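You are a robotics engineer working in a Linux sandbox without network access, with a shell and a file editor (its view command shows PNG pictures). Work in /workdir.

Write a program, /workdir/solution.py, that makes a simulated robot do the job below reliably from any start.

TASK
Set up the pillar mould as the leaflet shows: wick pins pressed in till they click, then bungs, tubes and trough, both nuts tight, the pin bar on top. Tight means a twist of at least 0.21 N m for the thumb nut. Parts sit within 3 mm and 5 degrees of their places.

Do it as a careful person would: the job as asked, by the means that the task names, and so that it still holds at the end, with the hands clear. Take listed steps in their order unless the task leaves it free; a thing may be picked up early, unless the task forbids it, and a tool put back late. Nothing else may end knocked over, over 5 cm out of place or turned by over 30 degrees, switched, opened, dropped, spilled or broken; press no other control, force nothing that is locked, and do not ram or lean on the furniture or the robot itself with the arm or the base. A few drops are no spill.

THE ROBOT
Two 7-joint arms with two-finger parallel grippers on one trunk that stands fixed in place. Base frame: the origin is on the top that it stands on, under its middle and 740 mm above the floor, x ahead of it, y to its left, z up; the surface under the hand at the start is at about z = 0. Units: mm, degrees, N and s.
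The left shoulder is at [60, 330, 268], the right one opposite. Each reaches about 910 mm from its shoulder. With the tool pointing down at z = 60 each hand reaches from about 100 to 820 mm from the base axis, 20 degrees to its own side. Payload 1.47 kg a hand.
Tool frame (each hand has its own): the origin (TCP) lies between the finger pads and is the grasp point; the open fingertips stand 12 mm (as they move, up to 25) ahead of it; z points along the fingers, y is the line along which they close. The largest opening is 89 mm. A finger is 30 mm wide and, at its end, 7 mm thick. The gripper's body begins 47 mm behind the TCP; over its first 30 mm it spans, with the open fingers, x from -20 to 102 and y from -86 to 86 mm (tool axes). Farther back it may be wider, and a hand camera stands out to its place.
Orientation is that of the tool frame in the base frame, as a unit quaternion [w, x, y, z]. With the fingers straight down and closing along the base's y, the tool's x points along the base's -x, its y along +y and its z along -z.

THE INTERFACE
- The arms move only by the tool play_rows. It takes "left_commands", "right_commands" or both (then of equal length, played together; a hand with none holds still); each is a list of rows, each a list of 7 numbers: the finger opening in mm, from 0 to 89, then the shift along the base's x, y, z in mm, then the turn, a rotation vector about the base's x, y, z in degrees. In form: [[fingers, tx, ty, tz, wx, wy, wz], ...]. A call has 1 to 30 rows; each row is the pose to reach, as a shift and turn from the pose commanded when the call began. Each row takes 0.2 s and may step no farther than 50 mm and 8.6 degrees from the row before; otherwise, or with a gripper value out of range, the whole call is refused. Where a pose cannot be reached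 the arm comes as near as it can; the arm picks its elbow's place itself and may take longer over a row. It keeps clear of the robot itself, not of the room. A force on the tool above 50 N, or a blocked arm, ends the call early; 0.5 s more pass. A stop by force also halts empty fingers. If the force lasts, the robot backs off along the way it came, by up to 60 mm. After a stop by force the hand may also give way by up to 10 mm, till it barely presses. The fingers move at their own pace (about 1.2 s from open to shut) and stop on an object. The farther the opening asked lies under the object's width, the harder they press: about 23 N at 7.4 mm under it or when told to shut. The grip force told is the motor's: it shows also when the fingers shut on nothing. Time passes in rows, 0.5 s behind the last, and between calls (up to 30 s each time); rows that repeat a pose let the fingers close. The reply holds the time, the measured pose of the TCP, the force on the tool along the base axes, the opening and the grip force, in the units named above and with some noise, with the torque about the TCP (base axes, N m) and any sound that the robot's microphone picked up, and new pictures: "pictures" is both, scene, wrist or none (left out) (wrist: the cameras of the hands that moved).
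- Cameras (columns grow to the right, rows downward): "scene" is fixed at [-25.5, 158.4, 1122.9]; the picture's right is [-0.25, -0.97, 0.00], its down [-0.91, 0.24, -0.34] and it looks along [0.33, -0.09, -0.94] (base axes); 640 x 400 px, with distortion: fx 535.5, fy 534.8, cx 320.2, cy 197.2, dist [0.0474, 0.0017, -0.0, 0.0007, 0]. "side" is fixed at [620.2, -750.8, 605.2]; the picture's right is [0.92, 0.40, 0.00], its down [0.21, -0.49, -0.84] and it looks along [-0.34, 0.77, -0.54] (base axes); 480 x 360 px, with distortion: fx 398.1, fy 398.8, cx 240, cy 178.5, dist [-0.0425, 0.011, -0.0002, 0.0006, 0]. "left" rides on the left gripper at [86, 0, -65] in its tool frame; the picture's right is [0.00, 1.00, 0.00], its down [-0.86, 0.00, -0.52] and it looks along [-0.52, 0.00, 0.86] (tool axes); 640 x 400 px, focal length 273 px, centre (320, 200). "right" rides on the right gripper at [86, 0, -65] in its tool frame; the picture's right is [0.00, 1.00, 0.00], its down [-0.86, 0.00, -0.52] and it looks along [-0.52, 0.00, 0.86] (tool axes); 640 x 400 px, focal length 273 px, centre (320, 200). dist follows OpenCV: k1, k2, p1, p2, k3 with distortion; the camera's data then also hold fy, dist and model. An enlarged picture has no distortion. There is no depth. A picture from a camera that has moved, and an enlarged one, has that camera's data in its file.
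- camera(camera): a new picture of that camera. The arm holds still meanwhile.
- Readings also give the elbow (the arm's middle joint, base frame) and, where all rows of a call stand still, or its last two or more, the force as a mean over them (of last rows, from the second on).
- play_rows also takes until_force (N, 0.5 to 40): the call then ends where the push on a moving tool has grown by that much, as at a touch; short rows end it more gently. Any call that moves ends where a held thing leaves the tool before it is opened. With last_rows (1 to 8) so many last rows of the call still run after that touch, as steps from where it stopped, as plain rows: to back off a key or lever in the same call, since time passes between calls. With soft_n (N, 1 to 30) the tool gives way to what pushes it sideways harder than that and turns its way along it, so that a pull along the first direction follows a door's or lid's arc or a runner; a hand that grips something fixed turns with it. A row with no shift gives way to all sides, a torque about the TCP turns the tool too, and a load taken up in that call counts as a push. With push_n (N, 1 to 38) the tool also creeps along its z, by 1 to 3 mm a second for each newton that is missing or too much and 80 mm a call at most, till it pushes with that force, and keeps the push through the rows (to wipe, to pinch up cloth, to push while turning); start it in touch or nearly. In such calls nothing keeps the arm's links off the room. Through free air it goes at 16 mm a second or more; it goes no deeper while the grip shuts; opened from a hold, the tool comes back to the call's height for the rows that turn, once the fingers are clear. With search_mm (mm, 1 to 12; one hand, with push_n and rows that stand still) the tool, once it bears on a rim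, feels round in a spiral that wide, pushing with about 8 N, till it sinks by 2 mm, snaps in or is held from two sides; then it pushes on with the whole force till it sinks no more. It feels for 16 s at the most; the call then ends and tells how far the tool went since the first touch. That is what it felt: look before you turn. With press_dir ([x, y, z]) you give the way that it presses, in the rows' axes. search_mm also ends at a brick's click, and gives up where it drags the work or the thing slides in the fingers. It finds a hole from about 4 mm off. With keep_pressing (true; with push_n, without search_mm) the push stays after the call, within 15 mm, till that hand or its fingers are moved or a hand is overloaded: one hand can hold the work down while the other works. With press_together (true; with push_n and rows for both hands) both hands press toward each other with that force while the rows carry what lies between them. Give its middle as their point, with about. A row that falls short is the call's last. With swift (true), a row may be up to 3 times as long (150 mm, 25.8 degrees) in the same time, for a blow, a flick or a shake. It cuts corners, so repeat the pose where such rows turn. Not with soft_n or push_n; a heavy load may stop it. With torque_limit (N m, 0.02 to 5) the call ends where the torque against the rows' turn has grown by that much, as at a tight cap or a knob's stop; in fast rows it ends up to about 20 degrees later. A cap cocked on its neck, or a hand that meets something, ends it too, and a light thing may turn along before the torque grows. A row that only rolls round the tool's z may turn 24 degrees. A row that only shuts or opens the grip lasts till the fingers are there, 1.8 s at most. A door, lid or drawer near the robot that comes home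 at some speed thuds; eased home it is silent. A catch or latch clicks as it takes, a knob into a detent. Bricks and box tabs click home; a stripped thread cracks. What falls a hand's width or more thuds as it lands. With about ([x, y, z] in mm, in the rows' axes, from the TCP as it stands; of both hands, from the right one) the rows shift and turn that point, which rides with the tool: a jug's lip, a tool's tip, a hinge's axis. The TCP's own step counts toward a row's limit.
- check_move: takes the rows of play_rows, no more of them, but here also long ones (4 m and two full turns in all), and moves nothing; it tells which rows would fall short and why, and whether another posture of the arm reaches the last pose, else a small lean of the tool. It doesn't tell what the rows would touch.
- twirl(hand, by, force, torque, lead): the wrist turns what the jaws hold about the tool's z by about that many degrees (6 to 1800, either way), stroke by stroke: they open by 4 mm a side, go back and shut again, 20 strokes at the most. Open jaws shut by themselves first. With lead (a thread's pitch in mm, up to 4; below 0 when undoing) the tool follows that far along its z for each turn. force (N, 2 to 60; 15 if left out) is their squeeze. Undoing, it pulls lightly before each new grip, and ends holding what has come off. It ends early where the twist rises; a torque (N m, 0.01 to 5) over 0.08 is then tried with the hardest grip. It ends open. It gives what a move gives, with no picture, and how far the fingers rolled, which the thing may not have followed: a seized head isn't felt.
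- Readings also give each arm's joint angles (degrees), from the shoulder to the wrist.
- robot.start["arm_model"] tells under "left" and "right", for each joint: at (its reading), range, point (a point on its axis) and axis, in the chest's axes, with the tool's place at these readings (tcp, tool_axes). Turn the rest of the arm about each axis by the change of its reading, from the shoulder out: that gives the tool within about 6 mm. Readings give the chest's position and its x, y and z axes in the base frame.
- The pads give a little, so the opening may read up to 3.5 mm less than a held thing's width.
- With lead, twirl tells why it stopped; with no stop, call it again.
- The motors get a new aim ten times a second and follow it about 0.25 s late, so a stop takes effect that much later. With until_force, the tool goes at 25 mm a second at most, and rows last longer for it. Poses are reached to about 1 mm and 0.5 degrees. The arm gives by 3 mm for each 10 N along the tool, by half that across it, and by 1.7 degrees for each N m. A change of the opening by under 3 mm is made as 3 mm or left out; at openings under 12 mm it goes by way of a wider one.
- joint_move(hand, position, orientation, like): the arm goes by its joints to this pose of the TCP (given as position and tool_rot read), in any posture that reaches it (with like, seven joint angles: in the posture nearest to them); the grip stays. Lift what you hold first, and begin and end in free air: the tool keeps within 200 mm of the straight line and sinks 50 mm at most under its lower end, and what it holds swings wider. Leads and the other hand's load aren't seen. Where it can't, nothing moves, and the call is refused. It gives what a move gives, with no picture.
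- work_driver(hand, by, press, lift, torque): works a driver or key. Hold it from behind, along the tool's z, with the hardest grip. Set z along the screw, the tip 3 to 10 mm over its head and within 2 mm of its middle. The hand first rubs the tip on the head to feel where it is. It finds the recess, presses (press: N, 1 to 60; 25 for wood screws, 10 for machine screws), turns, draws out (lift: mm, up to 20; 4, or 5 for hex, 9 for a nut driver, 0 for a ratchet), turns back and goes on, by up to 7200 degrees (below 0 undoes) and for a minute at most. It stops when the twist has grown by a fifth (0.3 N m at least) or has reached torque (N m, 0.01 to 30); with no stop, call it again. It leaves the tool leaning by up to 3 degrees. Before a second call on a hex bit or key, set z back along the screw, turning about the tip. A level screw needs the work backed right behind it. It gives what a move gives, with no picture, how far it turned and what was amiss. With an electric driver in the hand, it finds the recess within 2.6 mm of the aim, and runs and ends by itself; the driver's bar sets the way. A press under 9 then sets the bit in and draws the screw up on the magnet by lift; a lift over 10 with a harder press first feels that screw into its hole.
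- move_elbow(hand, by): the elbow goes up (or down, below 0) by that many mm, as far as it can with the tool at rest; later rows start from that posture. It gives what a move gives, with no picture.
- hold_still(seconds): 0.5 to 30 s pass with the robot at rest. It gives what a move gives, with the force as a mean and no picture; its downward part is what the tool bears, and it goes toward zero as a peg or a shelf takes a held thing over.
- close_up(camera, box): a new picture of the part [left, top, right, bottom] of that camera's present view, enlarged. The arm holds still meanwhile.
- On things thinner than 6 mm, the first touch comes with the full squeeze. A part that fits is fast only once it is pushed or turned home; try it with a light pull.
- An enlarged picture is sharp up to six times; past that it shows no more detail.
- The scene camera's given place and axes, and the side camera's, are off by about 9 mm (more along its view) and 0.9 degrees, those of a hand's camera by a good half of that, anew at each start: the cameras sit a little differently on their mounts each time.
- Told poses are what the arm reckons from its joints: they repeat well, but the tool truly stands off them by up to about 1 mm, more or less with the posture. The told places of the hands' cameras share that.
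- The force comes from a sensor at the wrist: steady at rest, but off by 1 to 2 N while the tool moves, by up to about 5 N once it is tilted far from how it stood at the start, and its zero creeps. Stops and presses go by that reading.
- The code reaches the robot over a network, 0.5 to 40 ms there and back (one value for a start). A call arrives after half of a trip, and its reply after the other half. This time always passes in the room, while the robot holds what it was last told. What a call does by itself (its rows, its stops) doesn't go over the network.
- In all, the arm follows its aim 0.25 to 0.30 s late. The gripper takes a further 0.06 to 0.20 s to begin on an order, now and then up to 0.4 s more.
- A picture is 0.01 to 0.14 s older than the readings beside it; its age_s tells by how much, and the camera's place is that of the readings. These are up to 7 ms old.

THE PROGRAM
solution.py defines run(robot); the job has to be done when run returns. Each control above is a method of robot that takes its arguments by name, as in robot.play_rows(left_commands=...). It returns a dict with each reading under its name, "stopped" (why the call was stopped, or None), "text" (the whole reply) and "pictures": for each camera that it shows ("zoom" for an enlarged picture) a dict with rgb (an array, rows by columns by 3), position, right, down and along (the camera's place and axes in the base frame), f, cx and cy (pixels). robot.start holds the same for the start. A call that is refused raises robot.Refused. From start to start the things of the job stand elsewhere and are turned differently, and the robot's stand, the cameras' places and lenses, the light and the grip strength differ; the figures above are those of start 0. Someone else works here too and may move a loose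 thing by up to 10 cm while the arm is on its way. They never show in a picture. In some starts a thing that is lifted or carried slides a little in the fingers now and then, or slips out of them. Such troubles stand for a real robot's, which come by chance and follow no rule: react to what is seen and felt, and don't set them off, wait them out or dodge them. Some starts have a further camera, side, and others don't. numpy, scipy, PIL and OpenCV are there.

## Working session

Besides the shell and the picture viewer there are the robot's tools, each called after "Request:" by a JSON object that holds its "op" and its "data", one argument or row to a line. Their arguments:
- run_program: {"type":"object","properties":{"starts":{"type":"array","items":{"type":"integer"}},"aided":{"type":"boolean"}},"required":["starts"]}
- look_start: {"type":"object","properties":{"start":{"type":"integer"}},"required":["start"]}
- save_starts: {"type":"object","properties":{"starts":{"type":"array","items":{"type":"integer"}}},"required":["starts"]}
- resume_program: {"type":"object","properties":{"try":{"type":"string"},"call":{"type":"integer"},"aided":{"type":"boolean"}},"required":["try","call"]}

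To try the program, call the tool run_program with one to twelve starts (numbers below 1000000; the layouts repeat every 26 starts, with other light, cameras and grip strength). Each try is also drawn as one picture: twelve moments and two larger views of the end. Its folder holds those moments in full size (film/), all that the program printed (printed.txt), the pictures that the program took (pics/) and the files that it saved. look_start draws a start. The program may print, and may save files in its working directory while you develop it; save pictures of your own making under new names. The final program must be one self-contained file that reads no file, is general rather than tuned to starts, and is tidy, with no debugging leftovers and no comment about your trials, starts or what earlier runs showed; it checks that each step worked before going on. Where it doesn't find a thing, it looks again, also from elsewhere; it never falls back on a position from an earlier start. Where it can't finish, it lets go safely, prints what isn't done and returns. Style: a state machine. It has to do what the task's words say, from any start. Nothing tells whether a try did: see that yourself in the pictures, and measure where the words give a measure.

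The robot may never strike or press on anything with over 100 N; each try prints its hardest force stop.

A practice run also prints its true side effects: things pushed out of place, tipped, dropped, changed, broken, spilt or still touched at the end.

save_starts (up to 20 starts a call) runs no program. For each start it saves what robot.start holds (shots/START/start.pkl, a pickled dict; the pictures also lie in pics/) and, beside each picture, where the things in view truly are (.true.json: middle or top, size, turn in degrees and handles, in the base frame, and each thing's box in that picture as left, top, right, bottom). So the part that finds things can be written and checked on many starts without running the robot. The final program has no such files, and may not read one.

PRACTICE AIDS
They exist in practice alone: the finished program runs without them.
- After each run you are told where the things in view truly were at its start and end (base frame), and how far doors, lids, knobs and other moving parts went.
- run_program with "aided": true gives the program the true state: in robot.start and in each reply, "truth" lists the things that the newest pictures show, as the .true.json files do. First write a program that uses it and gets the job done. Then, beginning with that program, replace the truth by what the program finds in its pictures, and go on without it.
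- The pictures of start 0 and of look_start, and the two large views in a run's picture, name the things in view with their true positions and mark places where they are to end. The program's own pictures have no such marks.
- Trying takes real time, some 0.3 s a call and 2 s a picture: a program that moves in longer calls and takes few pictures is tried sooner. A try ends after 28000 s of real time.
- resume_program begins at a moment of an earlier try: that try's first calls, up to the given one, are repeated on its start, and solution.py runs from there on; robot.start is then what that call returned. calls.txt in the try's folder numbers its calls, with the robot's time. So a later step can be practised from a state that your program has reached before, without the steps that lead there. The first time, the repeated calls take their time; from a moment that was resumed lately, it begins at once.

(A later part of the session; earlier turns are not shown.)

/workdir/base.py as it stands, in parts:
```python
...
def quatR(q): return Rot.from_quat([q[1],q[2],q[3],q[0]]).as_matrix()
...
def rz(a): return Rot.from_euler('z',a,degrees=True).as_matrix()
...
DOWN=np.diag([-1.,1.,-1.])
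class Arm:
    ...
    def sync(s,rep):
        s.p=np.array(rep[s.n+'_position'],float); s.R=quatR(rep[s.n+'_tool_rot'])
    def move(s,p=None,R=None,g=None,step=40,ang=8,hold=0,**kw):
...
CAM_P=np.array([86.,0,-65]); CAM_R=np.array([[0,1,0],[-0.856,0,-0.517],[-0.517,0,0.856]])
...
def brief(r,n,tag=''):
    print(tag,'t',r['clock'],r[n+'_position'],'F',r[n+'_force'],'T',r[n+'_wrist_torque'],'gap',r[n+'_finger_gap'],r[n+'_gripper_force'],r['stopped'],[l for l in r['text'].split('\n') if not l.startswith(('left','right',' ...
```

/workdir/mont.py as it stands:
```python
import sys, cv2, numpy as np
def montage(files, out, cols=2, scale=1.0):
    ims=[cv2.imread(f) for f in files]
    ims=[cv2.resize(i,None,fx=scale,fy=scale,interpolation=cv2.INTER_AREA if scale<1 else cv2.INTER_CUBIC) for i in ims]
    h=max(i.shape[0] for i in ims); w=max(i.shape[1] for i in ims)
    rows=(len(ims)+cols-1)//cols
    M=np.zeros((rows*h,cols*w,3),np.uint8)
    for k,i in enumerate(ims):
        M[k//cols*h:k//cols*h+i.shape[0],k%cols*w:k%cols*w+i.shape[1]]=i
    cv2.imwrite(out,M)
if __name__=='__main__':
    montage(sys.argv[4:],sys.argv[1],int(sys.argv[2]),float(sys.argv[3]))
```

Request:
{"op": "run_program", "data": {
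  "starts": [0],
  "aided": true
}}

```text
start 0: the program ran to its end; ended at 78 s after 75 calls; force stops 0; side effects: none; picture: runs/006_start0/film.png
truly, at the start (base frame, mm): mould base middle [340.0, 82.0, 63.0], turned -94.0 degrees; bung middle [264.0, 533.0, 10.0], turned 72.0 degrees; mould tube middle [315.0, -405.0, 45.0], turned -96.0 degrees; bung middle [337.0, 425.0, 10.0], turned 102.0 degrees; mould tube middle [531.0, -176.0, 45.0], turned -14.0 degrees; bung middle [438.0, 458.0, 10.0], turned -154.0 degrees; mould tube middle [197.0, -265.0, 45.0], turned -142.0 degrees; bung middle [170.0, 273.0, 10.0], turned -113.0 degrees; mould tube middle [410.0, -234.0, 45.0], turned -179.0 degrees; bung middle [340.0, 361.0, 10.0], turned 47.0 degrees; mould tube middle [439.0, -97.0, 45.0], turned -166.0 degrees; pouring trough middle [195.0, 10.0, 8.0], turned -100.0 degrees; pin bar middle [466.0, 124.0, 8.0], turned 91.0 degrees; wick pin middle [227.0, 405.0, 74.0], turned 93.0 degrees; wick pin middle [230.0, 364.0, 74.0], turned 93.0 degrees; wick pin middle [235.0, 323.0, 74.0], turned 93.0 degrees
truly, at the end (base frame, mm): mould base middle [340.0, 82.0, 63.0], turned -94.0 degrees; bung middle [264.0, 533.0, 10.0], turned 72.0 degrees; mould tube middle [315.0, -406.0, 45.0], turned -100.0 degrees; bung middle [337.0, 425.0, 10.0], turned 102.0 degrees; mould tube middle [531.0, -176.0, 45.0], turned -14.0 degrees; bung middle [438.0, 458.0, 10.0], turned -154.0 degrees; mould tube middle [197.0, -265.0, 45.0], turned -142.0 degrees; bung middle [170.0, 273.0, 10.0], turned -113.0 degrees; mould tube middle [410.0, -234.0, 45.0], turned -179.0 degrees; bung middle [340.0, 361.0, 10.0], turned 47.0 degrees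; mould tube middle [439.0, -97.0, 45.0], turned -166.0 degrees; pouring trough middle [195.0, 10.0, 8.0], turned -100.0 degrees; pin bar middle [466.0, 124.0, 8.0], turned 91.0 degrees; wick pin middle [227.0, 405.0, 74.0], turned 93.0 degrees; wick pin middle [230.0, 364.0, 74.0], turned 93.0 degrees; wick pin middle [235.0, 323.0, 74.0], turned 93.0 degrees
left 0 [ 0.3  0.3 -0.1] [ 0.  -0.5 -0.3] [94.0, -26.5, -47.2, 136.2, -21.4, 64.1, -120.3]
left 0 [-0.3  0.6  0.8] [-0.2  0.3 -0.2] [92.9, -34.0, -35.5, 126.9, -19.2, 82.4, -114.9]
left 45 [ 0.  -0.5 -0.7] [0.3 0.3 0.4] [85.3, -23.1, -35.0, 134.2, -14.3, 66.0, -76.5]
left 90 [ 0.3 -0.5  0.4] [ 0.2  0.1 -0.3] [77.6, -15.3, -29.5, 129.6, -8.1, 63.8, -37.2]
left 135 [-0.1  0.1  0.2] [0.1 0.1 0.3] [69.2, -20.5, -25.0, 134.2, -9.3, 65.1, 4.3]
left 180 [-0.8 -0.1 -0.8] [ 0.2 -0.1  0.3] [60.7, -13.4, -21.2, 128.9, -5.6, 63.8, 42.3]
left 180 [0.2 0.4 0.1] [-0.2 -0.6  0.1] [57.5, 3.8, -28.1, 103.8, 11.5, 90.6, 27.4]
left 225 [ 0.3  0.7 -0.1] [ 0.3 -0.5  0.2] [60.1, -19.5, -16.8, 134.6, -6.1, 64.2, 91.8]
left 270 [-0.3  0.6 -0.4] [-0.6 -0.9  0.4] [54.1, -18.8, -11.2, 134.3, -4.2, 64.5, 135.6]
left 90 [ 0.1 -0.3  0.3] [0.3 0.4 0.6] [73.1, 7.2, -18.2, 110.2, -12.5, 83.9, -31.8]
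left 0 [-0.2 -0.4 -0.5] [0.1 0.6 0.5] [83.9, -36.7, -26.3, 151.5, -39.4, 58.4, -98.8]
right 0 [ 0.9 -0.4  0.6] [-0.2  0.1  0.7] [61.3, 6.1, -5.7, 111.7, 0.7, 62.3, -124.7]
right 0 [-0.9  0.7 -1.1] [ 0.3 -0.3 -0.2] [62.5, -0.5, -2.6, 103.2, -0.2, 77.4, -120.1]
right 45 [ 0.7  0.6 -0.5] [ 0.3 -0.6  0.3] [59.9, -0.6, -3.5, 116.5, 0.1, 63.9, -168.7]
right 90 [-0.6  0.4  0.4] [-0.4  0.3  0.3] [-22.4, 60.3, 106.2, 111.9, -56.6, 92.3, -175.5]
right 135 [  0.1 -31.5  -0.4] [  0.  -31.7   0.2] [-0.9, 98.3, 129.2, 107.8, -85.8, 129.8, -175.4]
right 180 [-40.  -31.6   0.2] [-40.  -31.7   0.2] [-0.9, 98.2, 129.1, 107.8, -85.8, 129.8, -175.4]
right 180 [-60.  -31.6 -39.8] [-60.  -31.6 -39.8] [-0.9, 98.2, 129.1, 107.8, -85.8, 129.8, -175.4]
right 225 [  0.  -31.6   0.2] [  0.  -31.7   0.2] [-0.9, 98.2, 129.1, 107.8, -85.8, 129.8, -175.4]
right 270 [  0.  -31.6   0.2] [  0.  -31.6   0.2] [-0.9, 98.2, 129.2, 107.8, -85.8, 129.8, -175.4]
right 90 [0.5 0.9 5.4] [ 0.3  0.1 -0.4] [-32.2, 104.6, 119.3, 133.9, -84.7, 96.6, -170.9]
right 0 [-0.2  0.   0.5] [-0.9  0.  -0.4] [-7.3, 72.3, 110.8, 120.0, -82.7, 106.9, -66.4]
```

```bash
cd /workdir; D=runs/006_start0; python3 - <<'E'
import pickle,numpy as np,glob
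from base import *
np.set_printoptions(precision=2,suppress=True)
for f in sorted(glob.glob('runs/006_start0/c_*.pkl'))[::2]:
    p=pickle.load(open(f,'rb'))
    ax=np.array([p['right'],p['down'],p['along']]); R=ax.T@CAM_R
    print(f[-14:],R.T@(p['position']-p['tcp']), Rot.from_matrix(R.T@quatR(p['q'])).as_rotvec(degrees=True))
E
python3 mont.py pics/m.png 2 1 $D/trunk?.png $D/c_left_03.png $D/c_right_11.png
```

```text
/c_left_00.pkl [ 88.15   0.91 -64.99] [-0.04  0.01 -0.04]
/c_left_02.pkl [ 86.63   1.98 -64.96] [-0.09  0.13 -0.01]
/c_left_04.pkl [ 84.32   0.58 -64.92] [-0.09 -0.03 -0.09]
/c_left_06.pkl [ 84.64  -0.93 -64.02] [-0.11 -0.05 -0.  ]
/c_left_08.pkl [ 87.2   -1.68 -64.97] [-0.01 -0.02  0.05]
/c_left_10.pkl [ 87.92   1.19 -65.43] [ 0.06 -0.03  0.01]
c_right_12.pkl [ 85.94  -0.61 -66.11] [ 0.06  0.03 -0.01]
c_right_14.pkl [ 86.94  -0.36 -66.16] [-0.02  0.13 -0.02]
c_right_16.pkl [ 87.03  -0.28 -66.16] [-0.07 -0.02  0.01]
c_right_18.pkl [ 87.04  -0.28 -66.15] [-0.08 -0.02  0.01]
c_right_20.pkl [ 86.31  -0.24 -66.35] [-0.06  0.12  0.09]
```

View /workdir/pics/m.png

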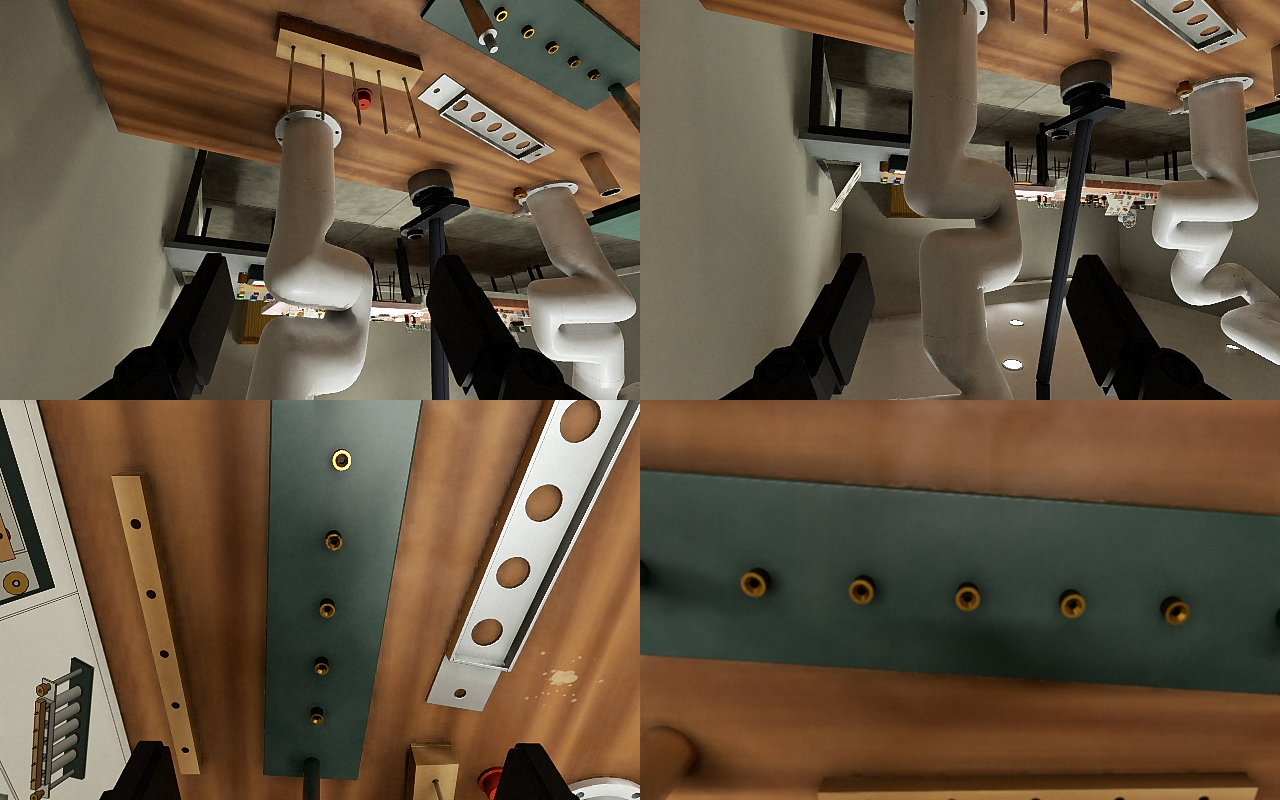

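```bash
cd /workdir; cat > vis0.py <<'E'
import numpy as np, cv2, pickle, glob
from scipy.spatial.transform import Rotation as Rot
from scipy.optimize import least_squares
from base import quatR, rz, CAM_P
np.set_printoptions(precision=2,suppress=True,linewidth=160)
a=np.radians(31.12); CAM_R=np.array([[0,1,0],[-np.cos(a),0,-np.sin(a)],[-np.sin(a),0,np.cos(a)]])
class View:
    def __init__(s,pic,tcp,mount=np.zeros(6)):
        s.rgb=pic['rgb']; s.f=pic['f']; s.c=np.array([pic['cx'],pic['cy']])
        ax=np.array([pic['right'],pic['down'],pic['along']]); u,_,vt=np.linalg.svd(ax); s.ax0=u@vt
        s.Rt=s.ax0.T@CAM_R; s.tcp=np.array(tcp,float); s.set(mount)
    def set(s,m):
        s.pos=s.tcp+s.Rt@(CAM_P+m[:3]); s.ax=Rot.from_rotvec(m[3:6],degrees=True).as_matrix()@s.ax0
    def project(s,P):
        q=(np.asarray(P,float)-s.pos)@s.ax.T
        return s.c+s.f*q[...,:2]/q[...,2:]
    def ground(s,uv,z):
        uv=np.asarray(uv,float); d=np.concatenate([(uv-s.c)/s.f,np.ones(uv.shape[:-1]+(1,))],-1)@s.ax
        return s.pos+d*((z-s.pos[2])/d[...,2:])
    def sample(s,img,P):
        uv=(s.project(P)-0.5).astype(np.float32)
        return cv2.remap(img,uv[...,0],uv[...,1],cv2.INTER_LINEAR,borderMode=cv2.BORDER_REPLICATE)
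    def plan(s,img,c,half,res):
        t=np.arange(-half,half+res/2,res); X,Y=np.meshgrid(c[0]+t,c[1]+t,indexing='ij')
        P=np.stack([X,Y,np.full_like(X,c[2])],-1)
        return s.sample(img,P),P
def ring_map(plan,r,res):
    g=cv2.GaussianBlur(plan,(0,0),1.0); gx=cv2.Sobel(g,cv2.CV_32F,0,1); gy=cv2.Sobel(g,cv2.CV_32F,1,0)
    m=np.hypot(gx,gy); e=m+np.percentile(m,80)+1e-6; gx/=e; gy/=e
    n=int(r/res+3); t=np.arange(-n,n+1); X,Y=np.meshgrid(t,t,indexing='ij'); d=np.hypot(X,Y)+1e-9
    w=np.exp(-0.5*(d-r/res)**2); w/=w.sum()
    return -(cv2.filter2D(gx,-1,(w*X/d).astype(np.float32))+cv2.filter2D(gy,-1,(w*Y/d).astype(np.float32)))
def fit_circle(v,img,c,r,sign,reach,n=90):
    c=np.array(c,float); th=np.arange(n)*2*np.pi/n; U=np.stack([np.cos(th),np.sin(th),0*th],-1)
    px=np.linalg.norm(c-v.pos)/v.f
    for w in (reach,max(reach/2,2.5*px),2.5*px):
        t=np.arange(-w-2*px,w+2*px,px/2)
        S=v.sample(img,c+U[:,None]*(r+t)[None,:,None])
        G=cv2.GaussianBlur(np.gradient(S,axis=1),(9,1),1.5)
        G=np.linalg.norm(G,axis=2) if G.ndim==3 else -sign*G
        k=G[:,3:-3].argmax(1)+3; i=np.arange(n); a,b,d=G[i,k-1],G[i,k],G[i,k+1]
        e=t[k]+np.clip(0.5*(a-d)/np.minimum(a-2*b+d,-1e-9),-1,1)*px/2
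        A=np.c_[U[:,:2],np.ones(n)]; wt=np.ones(n)
        for it in range(10):
            x=np.linalg.lstsq(A*wt[:,None],e*wt,rcond=None)[0]; res=e-A@x
            wt=1/np.sqrt(1+(res/max(0.3*px,np.median(abs(res))))**2)**1.5
        c[:2]+=x[:2]; r+=x[2]
    return c,r,np.mean(abs(res)<0.8*px)
E
cat > t1.py <<'E'
from vis0 import *
B=np.array([340,82,20.]); u=np.array([np.cos(np.radians(86)),np.sin(np.radians(86)),0])
for arm in('left','right'):
    obs=[]
    for f in sorted(glob.glob(f'runs/006_start0/c_{arm}*.pkl')):
        p=pickle.load(open(f,'rb')); v=View(p,p['tcp']); img=v.rgb[...,0].astype(np.float32)
        for k in range(-2,3):
            c=B+u*50*k; uv=v.project(c)
            if not(20<uv[0]<620 and 20<uv[1]<380): continue
            pl,P=v.plan(img,c,20,0.4); m=ring_map(pl,5.2,0.4); i=np.unravel_index(m.argmax(),m.shape)
            if m.max()<0.45: continue
            c,r,q=fit_circle(v,img,P[i],5.2,1,1.0)
            if q>0.7: obs.append((v,k,v.project(c),r,f[-6:-4]))
    print(arm,len(obs),np.array([o[3] for o in obs]).mean())
    def res(x):
        out=[]
        for v,k,uv,r,_ in obs:
            v.set(x[:6]); P=x[6:9]+k*x[10]*np.array([np.cos(np.radians(x[9])),np.sin(np.radians(x[9])),0])
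            out.append((v.project(P)-uv)*np.linalg.norm(P-v.pos)/v.f)
        return np.ravel(out)
    s=least_squares(res,np.r_[np.zeros(6),B,86,50],loss='soft_l1',f_scale=0.3)
    print(s.x, 'sd',np.sqrt(np.diag(np.linalg.inv(s.jac.T@s.jac)))*0.2)
    e=res(s.x).reshape(-1,2)
    for n in sorted(set(o[4] for o in obs)):
        i=[j for j,o in enumerate(obs) if o[4]==n]; print(n,len(i),e[i].mean(0),e[i].std(0))
E
python3 t1.py
```

```text
left 52 5.471012579651613
[  5.89  -5.03 -10.05  -0.26  -0.03   0.33 339.71  82.76  22.52  86.01  49.92] sd [0.31 0.27 0.36 0.05 0.05 0.06 0.03 0.03 0.32 0.07 0.09]
00 5 [0.01 0.01] [0.01 0.02]
01 5 [-0.03 -0.02] [0.05 0.05]
02 5 [-0.12  0.09] [0.04 0.16]
03 5 [ 0.   -0.09] [0.03 0.01]
04 5 [0.15 0.05] [0.02 0.02]
05 5 [0.14 0.02] [0.02 0.03]
06 5 [-0.01 -0.01] [0.05 0.04]
07 5 [-0.3  -0.13] [0.03 0.02]
08 4 [0.15 0.19] [0.03 0.05]
09 3 [-0.25  0.23] [0.04 0.06]
10 5 [ 0.11 -0.16] [0.04 0.05]
right 42 5.98719327128603
[ -4.04  -1.73   7.67   0.29   0.28   0.2  339.51  82.44  23.91  86.22  49.79] sd [0.51 0.32 0.86 0.06 0.05 0.14 0.09 0.08 0.59 0.13 0.22]
11 5 [ 0.09 -0.01] [0.06 0.02]
12 5 [-0.   -0.02] [0.06 0.04]
13 4 [-0.26  0.39] [0.05 0.05]
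14 4 [-0.38  0.16] [0.02 0.03]
15 4 [0.14 0.12] [0.04 0.02]
16 3 [ 0.11 -0.14] [0.01 0.04]
17 3 [ 0.15 -0.18] [0.01 0.03]
18 3 [ 0.09 -0.14] [0.04 0.03]
19 4 [ 0.07 -0.11] [0.09 0.18]
20 2 [-0.13  0.54] [0.04 0.08]
21 5 [-0.04 -0.18] [0.08 0.01]
```

```bash
cd /workdir; cat > exp.py <<'E'
def go(a,p=None,R=None,g=None,**kw):
    a.sync(a.r.last); r=a.move(p,R,g,**kw); a.r.last=r; return r
def run(robot):
    L=Arm(robot,'left'); R=Arm(robot,'right'); robot.last=robot.start
    go(R,[300,-450,350],rz(0)@DOWN)
    go(L,[300,100,300],rz(90)@DOWN)
    for i in range(3):
        r=robot.play_rows(left_commands=[[89,0,0,0,0,0,0]]); print('zero',r['left_position'])
    for i in range(6):
        r=robot.play_rows(left_commands=[[89,0.3,0,0,0,0,0]]); print('+.3',r['left_position'])
    r=robot.hold_still(seconds=1); print('hold',r['left_position'])
    for i in range(4):
        r=robot.play_rows(left_commands=[[89,0,0,-10,0,0,0]]); print('-10z',r['left_position'])
    robot.last=r
    def chk(p,yaw):
        L.sync(robot.last); w=[0,0,yaw-90]; d=np.array(p)-L.p
        r=robot.check_move(left_commands=[[50,d[0],d[1],0,*w],[50,*d,*w]]); print(p,yaw,r['text'][:330], [k for k in r if k not in('text','pictures','stopped')])
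    chk([0,0,100],90); chk([-11,123,30],90); chk([8,244,30],90);chk([75,234,30],90); chk([71,71,30],90); chk([97,207,30],90); chk([53,-72,90],90); chk([340,-350,90],90)
    go(L,[300,280,200],rz(90)@DOWN)
    for g in (89,60,40,26,12,0):
        go(L,[300,280,40],g=g,hold=5)
        r=go(L,[300,280,5],until_force=3,step=3); brief(r,'left',g)
        r=robot.hold_still(seconds=0.5); brief(r,'left',g); robot.last=r
E
cat base.py exp.py > solution.py; sed -i 's/\[300,280,/[440,330,/g' solution.py
```

```text
(no output)
```

Request:
{"op": "run_program", "data": {
  "starts": [0],
  "aided": true
}}

```text
start 0: the program ran to its end; ended at 50 s after 43 calls; force stops 0; side effects: none; picture: runs/007_start0/film.png
truly, at the start (base frame, mm): mould base middle [340.0, 82.0, 63.0], turned -94.0 degrees; bung middle [264.0, 533.0, 10.0], turned 72.0 degrees; mould tube middle [315.0, -405.0, 45.0], turned -96.0 degrees; bung middle [337.0, 425.0, 10.0], turned 102.0 degrees; mould tube middle [531.0, -176.0, 45.0], turned -14.0 degrees; bung middle [438.0, 458.0, 10.0], turned -154.0 degrees; mould tube middle [197.0, -265.0, 45.0], turned -142.0 degrees; bung middle [170.0, 273.0, 10.0], turned -113.0 degrees; mould tube middle [410.0, -234.0, 45.0], turned -179.0 degrees; bung middle [340.0, 361.0, 10.0], turned 47.0 degrees; mould tube middle [439.0, -97.0, 45.0], turned -166.0 degrees; pouring trough middle [195.0, 10.0, 8.0], turned -100.0 degrees; pin bar middle [466.0, 124.0, 8.0], turned 91.0 degrees; wick pin middle [227.0, 405.0, 74.0], turned 93.0 degrees; wick pin middle [230.0, 364.0, 74.0], turned 93.0 degrees; wick pin middle [235.0, 323.0, 74.0], turned 93.0 degrees
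truly, at the end (base frame, mm): mould base middle [340.0, 82.0, 63.0], turned -94.0 degrees; bung middle [264.0, 533.0, 10.0], turned 72.0 degrees; mould tube middle [315.0, -405.0, 45.0], turned -96.0 degrees; bung middle [337.0, 425.0, 10.0], turned 102.0 degrees; mould tube middle [531.0, -176.0, 45.0], turned -14.0 degrees; bung middle [438.0, 458.0, 10.0], turned -154.0 degrees; mould tube middle [197.0, -265.0, 45.0], turned -142.0 degrees; bung middle [170.0, 273.0, 10.0], turned -113.0 degrees; mould tube middle [410.0, -234.0, 45.0], turned -179.0 degrees; bung middle [340.0, 361.0, 10.0], turned 47.0 degrees; mould tube middle [439.0, -97.0, 45.0], turned -166.0 degrees; pouring trough middle [195.0, 10.0, 8.0], turned -100.0 degrees; pin bar middle [466.0, 124.0, 8.0], turned 91.0 degrees; wick pin middle [227.0, 405.0, 74.0], turned 93.0 degrees; wick pin middle [230.0, 364.0, 74.0], turned 93.0 degrees; wick pin middle [235.0, 323.0, 74.0], turned 93.0 degrees
.4, 330.4, 20.9] F [-0.4, 0.5, 1.6] T [-0.01, -0.01, 0.01] gap 60.0 0.1 stopped in row 9 (left hand): the force on the tool changed by as much as was asked; the commanded pose now lies on the row's line, as far along as the tool got ["stopped in row 9 (left hand): the force on the tool changed by as much as was asked; the commanded pose now lies on the row's line, as far along as the tool got"]
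60 t 31.1 [440.3, 330.3, 20.9] F [0.0, 0.5, 0.8] T [0.0, -0.03, 0.0] gap 60.0 0.1 None []
40 t 34.9 [440.2, 329.5, 24.0] F [0.2, 0.0, 0.5] T [-0.04, -0.01, -0.01] gap 39.6 0.1 stopped in row 7 (left hand): the force on the tool changed by as much as was asked; the commanded pose now lies on the row's line, as far along as the tool got ["stopped in row 7 (left hand): the force on the tool changed by as much as was asked; the commanded pose now lies on the row's line, as far along as the tool got"]
40 t 35.9 [440.0, 329.5, 24.0] F [0.4, 0.0, 0.6] T [0.02, -0.01, 0.0] gap 40.1 0.2 None []
26 t 39.7 [440.1, 330.8, 25.1] F [-0.1, -0.2, 0.5] T [0.02, -0.04, 0.01] gap 25.7 0.1 stopped in row 7 (left hand): the force on the tool changed by as much as was asked; the commanded pose now lies on the row's line, as far along as the tool got ["stopped in row 7 (left hand): the force on the tool changed by as much as was asked; the commanded pose now lies on the row's line, as far along as the tool got"]
26 t 40.8 [439.7, 329.9, 25.2] F [0.1, -0.1, 0.2] T [0.03, 0.0, 0.0] gap 25.9 0.0 None []
12 t 44.5 [440.9, 330.3, 25.3] F [0.1, -0.2, 0.6] T [-0.05, -0.02, 0.0] gap 11.5 0.0 stopped in row 7 (left hand): the force on the tool changed by as much as was asked; the commanded pose now lies on the row's line, as far along as the tool got ["stopped in row 7 (left hand): the force on the tool changed by as much as was asked; the commanded pose now lies on the row's line, as far along as the tool got"]
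12 t 45.6 [440.6, 330.5, 25.3] F [0.4, 0.2, 0.3] T [-0.03, 0.02, 0.0] gap 12.0 0.7 None []
0 t 49.3 [439.6, 329.5, 24.4] F [0.0, -0.1, 0.6] T [-0.05, -0.01, -0.01] gap 0.0 18.7 stopped in row 7 (left hand): the force on the tool changed by as much as was asked; the commanded pose now lies on the row's line, as far along as the tool got ["stopped in row 7 (left hand): the force on the tool changed by as much as was asked; the commanded pose now lies on the row's line, as far along as the tool got"]
0 t 50.4 [439.4, 329.7, 24.4] F [0.1, 0.2, 0.2] T [-0.02, -0.01, -0.01] gap 0.0 19.0 None []
```

```bash
cd /workdir; head -24 runs/007_start0/printed.txt | cut -c1-420; grep -A1 '^89' runs/007_start0/printed.txt | cut -c1-100
```

```text
zero [300.0, 100.4, 299.9]
zero [300.0, 100.4, 299.9]
zero [300.0, 100.4, 299.9]
+.3 [300.0, 100.4, 299.9]
+.3 [300.0, 100.4, 299.9]
+.3 [301.2, 100.1, 299.8]
+.3 [301.1, 100.1, 299.8]
+.3 [301.1, 100.1, 299.8]
+.3 [302.1, 99.8, 299.7]
hold [302.1, 99.8, 299.7]
-10z [301.5, 100.6, 290.0]
-10z [301.3, 100.5, 279.9]
-10z [301.4, 100.2, 270.0]
-10z [302.1, 100.8, 259.9]
[0, 0, 100] 90 left hand would fall short: row 1, 2 (row 1: the arm would meet the robot's body; short by 48.0 mm and 0.0 degrees; no clear posture reaches the last pose from here) ['left hand would fall short', 'truth']
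[-11, 123, 30] 90 left hand would fall short: row 2 (row 2: the arm would meet the robot's body; short by 125.0 mm and 0.0 degrees; no clear posture reaches the last pose from here; it does with the tool turned by [0.0, -15.0, 0.0] degrees about the base axes) ['left hand would fall short', 'truth']
[8, 244, 30] 90 left hand would fall short: row 2 (row 2: the arm would meet the robot's body; short by 207.0 mm and 0.0 degrees; no clear posture reaches the last pose from here; it does with the tool turned by [0.0, -30.0, 0.0] degrees about the base axes) ['left hand would fall short', 'truth']
[75, 234, 30] 90 left hand would fall short: row 2 (row 2: the arm would meet the robot's body; short by 203.0 mm and 0.0 degrees; no clear posture reaches the last pose from here; it does with the tool turned by [21.0, 21.0, 0.0] degrees about the base axes) ['left hand would fall short', 'truth']
[71, 71, 30] 90 every row is in reach ['every row is in reach', 'truth']
[97, 207, 30] 90 left hand would fall short: row 2 (row 2: the arm would meet the robot's body; short by 111.0 mm and 0.0 degrees; another posture of the arm reaches the last pose) ['left hand would fall short', 'truth']
[53, -72, 90] 90 every row is in reach ['every row is in reach', 'truth']
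[340, -350, 90] 90 left hand would fall short: row 1, 2 (row 1: the arm is stretched; short by 59.0 mm and 0.0 degrees; no clear posture reaches the last pose from here; it does with the tool turned by [-21.0, -21.0, 0.0] degrees about the base axes) ['left hand would fall short', 'truth']
89 t 24.9 [440.1, 329.6, 12.0] F [0.2, 0.0, 0.9] T [0.02, -0.02, -0.02] gap 88.8 0.1 stopped in row 11 (left hand): the force on the tool changed by as much as was asked; the commanded pose now lies on the row's line, as far along as the tool got ["stopped in row 11 (left hand): the force on the tool changed by as much as was asked; the commanded pose now lies on the row's line, as far along as the tool got"]
89 t 26.0 [440.1, 329.6, 12.0] F [0.3, -0.2, 0.6] T [0.04, 0.02, -0.01] gap 88.8 0.2 None []
89 t 24.9 [440.1, 329.6, 12.0] F [0.2, 0.0, 0.9] T [0.02, -0.02, -0.02] gap 88.8 0.1 stopped in row 
89 t 26.0 [440.1, 329.6, 12.0] F [0.3, -0.2, 0.6] T [0.04, 0.02, -0.01] gap 88.8 0.2 None []
60 t 30.0 [440.4, 330.4, 20.9] F [-0.4, 0.5, 1.6] T [-0.01, -0.01, 0.01] gap 60.0 0.1 stopped in row
```

```bash
cd /workdir; cat > t2.py <<'E'
import pickle,numpy as np,cv2,json
ims=[]
for s in (1,15,19,7,2,18,24,25):
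    d=pickle.load(open(f'shots/{s}/start.pkl','rb')); p=d['scene'] if 'scene' in d else d['pictures']['scene']
    X,Y=np.meshgrid(np.arange(850,-250,-4.),np.arange(1100,-900,-4.),indexing='ij')
    q=(np.stack([X,Y,0*X],-1)-p['position'])@np.array([p['right'],p['down'],p['along']]).T
    x=q[...,0]/q[...,2]; y=q[...,1]/q[...,2]; r2=x*x+y*y; k=1+p['dist'][0]*r2+p['dist'][1]*r2*r2
    im=cv2.remap(p['rgb'],(p['cx']+p['f']*x*k).astype('f4'),(p['cy']+p['fy']*y*k).astype('f4'),1)[...,::-1].copy()
    for yy in range(-800,1001,200): cv2.putText(im,str(yy),((1100-yy)//4-10,270),0,0.35,(0,255,255)); cv2.line(im,((1100-yy)//4,0),((1100-yy)//4,260),(90,90,0))
    for xx in range(-200,801,200): cv2.putText(im,str(xx),(0,(850-xx)//4),0,0.35,(0,255,255)); cv2.line(im,(0,(850-xx)//4),(500,(850-xx)//4),(90,90,0))
    cv2.putText(im,str(s),(450,20),0,0.7,(255,255,255),2); ims.append(im)
    print(s,d['left_elbow'],d['right_elbow'])
cv2.imwrite('pics/m.png',np.vstack([np.hstack(ims[i:i+3]+[ims[0]*0]*(3-len(ims[i:i+3]))) for i in range(0,8,3)]))
E
python3 t2.py
```

```text
1 [106.0, 282.0, 557.9] [8.8, -221.1, 540.0]
15 [154.1, 255.9, 540.9] [9.9, -235.9, 545.8]
19 [42.0, 335.9, 564.9] [15.7, -564.1, 447.1]
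7 [63.1, 318.9, 565.0] [38.0, -514.8, 500.0]
2 [54.0, 306.9, 564.9] [144.9, -264.9, 545.9]
18 [13.0, 279.9, 558.1] [119.1, -261.1, 552.1]
24 [56.0, 310.9, 565.0] [77.9, -302.0, 564.1]
25 [17.0, 463.1, 531.0] [50.9, -352.1, 565.1]
```

View /workdir/pics/m.png

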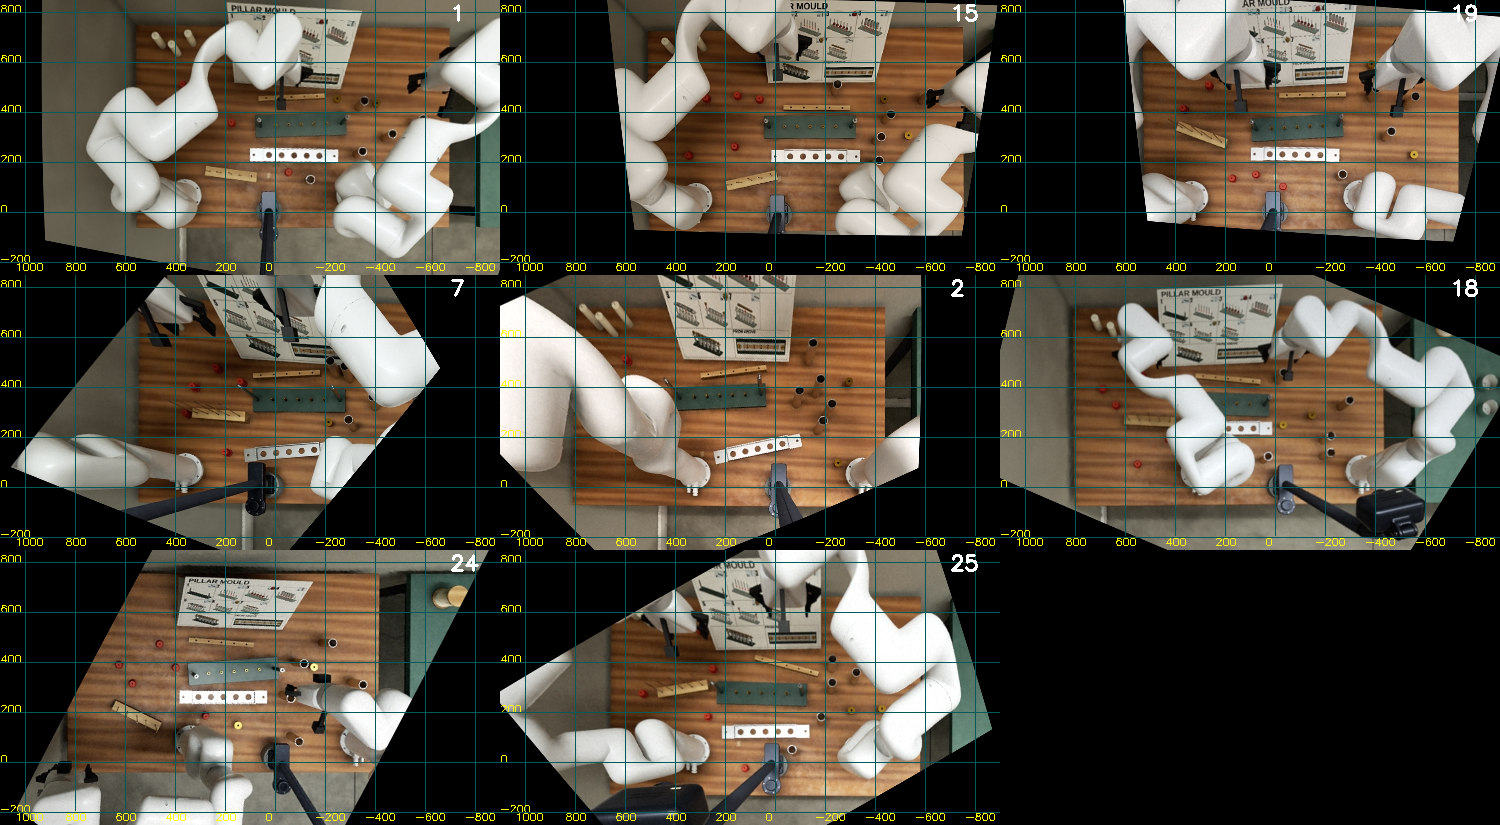

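```bash
cd /workdir; cat > lib.py <<'E'
import cv2
import numpy as np
from scipy.optimize import least_squares
from scipy.spatial.transform import Rotation
UP = np.array([0.0, 0.0, 1.0])
TOOL_DOWN = np.diag([-1.0, 1.0, -1.0])
CAMERA_AT = np.array([86.0, 0.0, -65.0])
CAMERA_AXES = np.array([[0.0, 1.0, 0.0], [-0.8561, 0.0, -0.5168], [-0.5168, 0.0, 0.8561]])
SHOULDER = {"left": np.array([60.0, 330.0]), "right": np.array([60.0, -330.0])}
def turn(vector): return Rotation.from_rotvec(vector, degrees=True).as_matrix()
def turn_of(matrix): return Rotation.from_matrix(matrix).as_rotvec(degrees=True)
def heading(degrees): return np.array([np.cos(np.radians(degrees)), np.sin(np.radians(degrees)), 0.0])
def bearing(vector): return np.degrees(np.arctan2(vector[1], vector[0]))
def wrap(degrees, period=360.0): return (degrees + period / 2) % period - period / 2
def at(point, z): return np.array([point[0], point[1], z], float)
def attitude(yaw, lean=0.0): return turn([0, 0, yaw]) @ turn([0, -lean, 0]) @ TOOL_DOWN
def finger_reach(gap): return float(np.interp(gap, [0, 12, 26, 40, 60, 75, 89], [24.4, 25.3, 25.1, 24.0, 20.9, 17.0, 12.0]))

class View:
    def __init__(self, picture, tcp, mount):
        self.rgb = picture["rgb"]
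        self.f, self.centre = picture["f"], np.array([picture["cx"], picture["cy"]])
        told = Rotation.from_matrix(np.array([picture["right"], picture["down"], picture["along"]]).T @ CAMERA_AXES)
        self.tool, self.tcp = told.as_matrix(), np.array(tcp, float)
        self.set_mount(mount)
    def set_mount(self, mount):
        self.place = self.tcp + self.tool @ (CAMERA_AT + mount[:3])
        self.axes = turn(mount[3:]) @ CAMERA_AXES @ self.tool.T
    def project(self, points):
        q = (np.asarray(points, float) - self.place) @ self.axes.T
        return self.centre + self.f * q[..., :2] / np.maximum(q[..., 2:], 1e-3)
    def ray(self, pixels):
        pixels = np.asarray(pixels, float)
        return np.concatenate([(pixels - self.centre) / self.f, np.ones(pixels.shape[:-1] + (1,))], -1) @ self.axes
    def ground(self, pixels, z):
        ray = self.ray(pixels)
        return self.place + ray * ((z - self.place[2]) / ray[..., 2:])
    def sample(self, image, points):
        uv = (self.project(points) - 0.5).astype(np.float32)
        return cv2.remap(image, uv[..., 0], uv[..., 1], cv2.INTER_LINEAR, borderMode=cv2.BORDER_REPLICATE)
    def plan(self, image, c, half, res):
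        t = np.arange(-half, half + res / 2, res)
        X, Y = np.meshgrid(c[0] + t, c[1] + t, indexing="ij")
        P = np.stack([X, Y, np.full_like(X, c[2])], -1)
        return self.sample(image, P), P

class Hand:
    def __init__(self, robot, name):
        self.robot, self.name, self.shoulder = robot, name, SHOULDER[name]
        self.mount = np.zeros(6); self.opening = 89.0
        self.read(robot.start); self.aim, self.aim_axes = self.place.copy(), self.axes.copy()
    def read(self, reply):
        self.reply = reply; n = self.name
        self.place = np.array(reply[n + "_position"], float)
        w, x, y, z = reply[n + "_tool_rot"]
        self.axes = Rotation.from_quat([x, y, z, w]).as_matrix()
        self.force = np.array(reply[n + "_force"], float); self.gap = reply[n + "_finger_gap"]
        self.joints = np.array(reply[n + "_joint angles"], float)
    def rows(self, poses):
        return [[float(v) for v in (self.opening, *(p - self.aim), *turn_of(r @ self.aim_axes.T))] for p, r in poses]
    def play(self, poses, **options):
        for first in range(0, len(poses), 18):
            part = poses[first:first + 18]; start = self.aim
            self.read(self.robot.play_rows(**{self.name + "_commands": self.rows(part)}, **options))
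            self.aim, self.aim_axes = part[-1]
            miss, twist = self.place - self.aim, turn_of(self.axes @ self.aim_axes.T)
            if self.reply["stopped"] or np.linalg.norm(miss) > 2.0 or np.linalg.norm(twist) > 1.0:
                self.aim, self.aim_axes = self.place.copy(), self.axes.copy()
                if self.reply["stopped"]: return False
            else:
                self.aim, self.aim_axes = self.aim + 0.2 * miss, turn(0.2 * twist) @ self.aim_axes
        return True
    def straight(self, place, axes, step, start=None):
        p0, r0 = start or (self.aim, self.aim_axes)
        shift, twist = place - p0, turn_of(axes @ r0.T)
        n = int(max(1, np.ceil(np.linalg.norm(shift) / step), np.ceil(np.linalg.norm(twist) / 7.5)))
        return [(p0 + shift * k / n, turn(twist * k / n) @ r0) for k in range(1, n + 1)]
    def move(self, place=None, axes=None, step=40.0, **options):
        place = self.aim if place is None else np.array(place, float)
        return self.play(self.straight(place, self.aim_axes if axes is None else axes, step), **options)
    def grip(self, opening):
        self.opening = opening
        self.play([(self.aim, self.aim_axes)] * 2)
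    def travel(self, place, yaw, lean=0.0, height=230.0):
        place = np.array(place, float)
        a0, a1 = bearing(self.aim[:2] - self.shoulder), bearing(place[:2] - self.shoulder)
        r0, r1 = np.linalg.norm(self.aim[:2] - self.shoulder), np.linalg.norm(place[:2] - self.shoulder)
        y0 = bearing(self.aim_axes[:, 1]) - 90; l0 = np.degrees(np.arcsin(self.aim_axes[:, 2] @ heading(y0)))
        guess = 180 + (self.joints[6] if self.name == "left" else -self.joints[6])
        w0 = guess + wrap(y0 - a0 - guess); w1 = (yaw - a1) % 360
        z0, z1 = max(self.aim[2], height), max(place[2], height)
        poses = self.straight(at(self.aim, z0), self.aim_axes, 40) if z0 > self.aim[2] + 1 else []
        n = int(max(1, np.ceil(np.linalg.norm([r1 - r0, max(r0, r1) * np.radians(a1 - a0), z1 - z0]) / 40), np.ceil(np.hypot(w1 + a1 - w0 - a0, lean - l0) / 7.5)))
        for k in range(1, n + 1):
            a, r, w, l, z = (u + (v - u) * k / n for u, v in ((a0, a1), (r0, r1), (w0, w1), (l0, lean), (z0, z1)))
            poses.append((at(self.shoulder + r * heading(a)[:2], z), attitude(a + w, l)))
        if z1 > place[2] + 1: poses += self.straight(place, poses[-1][1], 40, poses[-1])
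        return self.play(poses)
    def look(self, target=None, zoom=1.0):
        if zoom <= 1:
            picture = self.robot.camera(camera=self.name)["pictures"][self.name]
        else:
            q = turn(self.mount[3:]) @ CAMERA_AXES @ (self.axes.T @ (target - self.place) - CAMERA_AT - self.mount[:3])
            w, h = 8 * round(40 / zoom), 5 * round(40 / zoom)
            u = int(np.clip(320 + 272.8 * q[0] / q[2], w, 640 - w)); v = int(np.clip(200 + 272.8 * q[1] / q[2], h, 400 - h))
            picture = self.robot.close_up(camera=self.name, box=[u - w, v - h, u + w, v + h])["pictures"]["zoom"]
        return View(picture, self.place, self.mount)
E
cat > dbg.py <<'E'
import pickle
def log(*a):
    with open('log.txt','a') as f, np.printoptions(precision=2,suppress=True,linewidth=200): print(*a,file=f)
def sv(n,v):
    cv2.imwrite(n+'.png',v.rgb[...,::-1]); pickle.dump(v.__dict__,open(n+'.pkl','wb'))
def st(h,tag=''):
    r=h.reply; n=h.name
    log(tag,'t',r['clock'],h.place,'miss',h.place-h.aim,'F',h.force,'T',r[n+'_wrist_torque'],'gap',h.gap,r[n+'_gripper_force'],[l[:150] for l in r['text'].split('\n') if not l.startswith(('left_','right_','chest','clock','left joints','right joints'))])
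E
cat > exp.py <<'E'
def run(robot):
    L=Hand(robot,'left'); R=Hand(robot,'right')
    L.mount=np.array([5.89,-5.03,-10.05,-0.26,-0.03,0.33]); R.mount=np.array([-4.04,-1.73,7.67,0.29,0.28,0.2])
    B=np.array([339.7,82.76,0]); u=heading(86.01)
    R.travel([300,-450,300],270)
    L.travel([330,364,200],180); sv('blk0',L.look(np.array([232,364,30]),2)); sv('blk0z',L.look(np.array([232,364,30]),5))
    L.travel([146,364,200],180); sv('blk1',L.look(np.array([232,364,30]),1.6)); sv('blk1z',L.look(np.array([232,364,30]),5))
    L.travel([250,364,200],180); sv('blk2',L.look(np.array([232,364,100]),1.3))
    L.travel(B+[0,0,200],180); L.grip(0); 
    for name,p in (('plate',B+u*25+[28,0,0]),('socket',B)):
        L.move(at(p,55)); L.move(at(p,25),step=2,until_force=2); st(L,name); L.move(at(p,60))
    p=B+u*160; L.travel(at(p,160),180); L.move(at(p,140),step=2,until_force=2); st(L,'stud'); L.move(at(p,200)); L.grip(89)
    L.travel(at(p,170)+[20,0,0],180); sv('stud0',L.look(at(p,120),5))
    L.travel(at(p,170)+[0,-20,0],90); sv('stud1',L.look(at(p,120),5))
    L.travel(at(p,100)+[0,-80,0],90,30); sv('stud2',L.look(at(p,112),5))
    L.travel(at(B,60),180); sv('sock',L.look(at(B,20),6))
    L.travel([195,10,200],180); sv('tr0',L.look(np.array([195,10,0]),1.3))
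    L.travel([195,150,120],180); sv('tr1',L.look(np.array([220,150,0]),2.5))
    L.travel([420,124,200],180); sv('bar0',L.look(np.array([466,124,16]),1.6))
E
cat lib.py dbg.py exp.py > solution.py
```

```text
(no output)
```

Request:
{"op": "run_program", "data": {
  "starts": [0],
  "aided": true
}}

```text
start 0: the program ran to its end; ended at 56 s after 37 calls; force stops 0; side effects: none; picture: runs/008_start0/film.png
truly, at the start (base frame, mm): mould base middle [340.0, 82.0, 63.0], turned -94.0 degrees; bung middle [264.0, 533.0, 10.0], turned 72.0 degrees; mould tube middle [315.0, -405.0, 45.0], turned -96.0 degrees; bung middle [337.0, 425.0, 10.0], turned 102.0 degrees; mould tube middle [531.0, -176.0, 45.0], turned -14.0 degrees; bung middle [438.0, 458.0, 10.0], turned -154.0 degrees; mould tube middle [197.0, -265.0, 45.0], turned -142.0 degrees; bung middle [170.0, 273.0, 10.0], turned -113.0 degrees; mould tube middle [410.0, -234.0, 45.0], turned -179.0 degrees; bung middle [340.0, 361.0, 10.0], turned 47.0 degrees; mould tube middle [439.0, -97.0, 45.0], turned -166.0 degrees; pouring trough middle [195.0, 10.0, 8.0], turned -100.0 degrees; pin bar middle [466.0, 124.0, 8.0], turned 91.0 degrees; wick pin middle [227.0, 405.0, 74.0], turned 93.0 degrees; wick pin middle [230.0, 364.0, 74.0], turned 93.0 degrees; wick pin middle [235.0, 323.0, 74.0], turned 93.0 degrees
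truly, at the end (base frame, mm): mould base middle [340.0, 82.0, 63.0], turned -94.0 degrees; bung middle [264.0, 533.0, 10.0], turned 72.0 degrees; mould tube middle [315.0, -405.0, 45.0], turned -96.0 degrees; bung middle [337.0, 425.0, 10.0], turned 102.0 degrees; mould tube middle [531.0, -176.0, 45.0], turned -14.0 degrees; bung middle [438.0, 458.0, 10.0], turned -154.0 degrees; mould tube middle [197.0, -265.0, 45.0], turned -142.0 degrees; bung middle [170.0, 273.0, 10.0], turned -113.0 degrees; mould tube middle [410.0, -234.0, 45.0], turned -179.0 degrees; bung middle [340.0, 361.0, 10.0], turned 47.0 degrees; mould tube middle [439.0, -97.0, 45.0], turned -166.0 degrees; pouring trough middle [195.0, 10.0, 8.0], turned -100.0 degrees; pin bar middle [466.0, 124.0, 8.0], turned 91.0 degrees; wick pin middle [227.0, 405.0, 74.0], turned 93.0 degrees; wick pin middle [230.0, 364.0, 74.0], turned 93.0 degrees; wick pin middle [235.0, 323.0, 74.0], turned 93.0 degrees
```

```bash
cd /workdir; D=runs/008_start0; cut -c1-130 $D/log.txt; python3 mont.py pics/m.png 3 0.8 $D/{blk0,blk1,blk1z,blk2,stud0,stud2,sock,tr0,bar0}.png
```

```text
plate t 22.4 [369.6 107.3  36.2] miss [0. 0. 0.] F [ 0.1 -0.1  0.3] T [0.01, 0.0, -0.01] gap 0.0 18.7 ["stopped in row 11 (left ha
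socket t 26.0 [339.8  82.5  46.4] miss [0. 0. 0.] F [ 0.1 -0.2  0.3] T [0.0, -0.01, 0.0] gap 0.0 18.3 ["stopped in row 7 (left han
stud t 31.6 [350.3 242.8 150.4] miss [0. 0. 0.] F [0.  0.2 1. ] T [-0.02, 0.05, -0.01] gap 0.0 18.2 ["stopped in row 7 (left hand)
```

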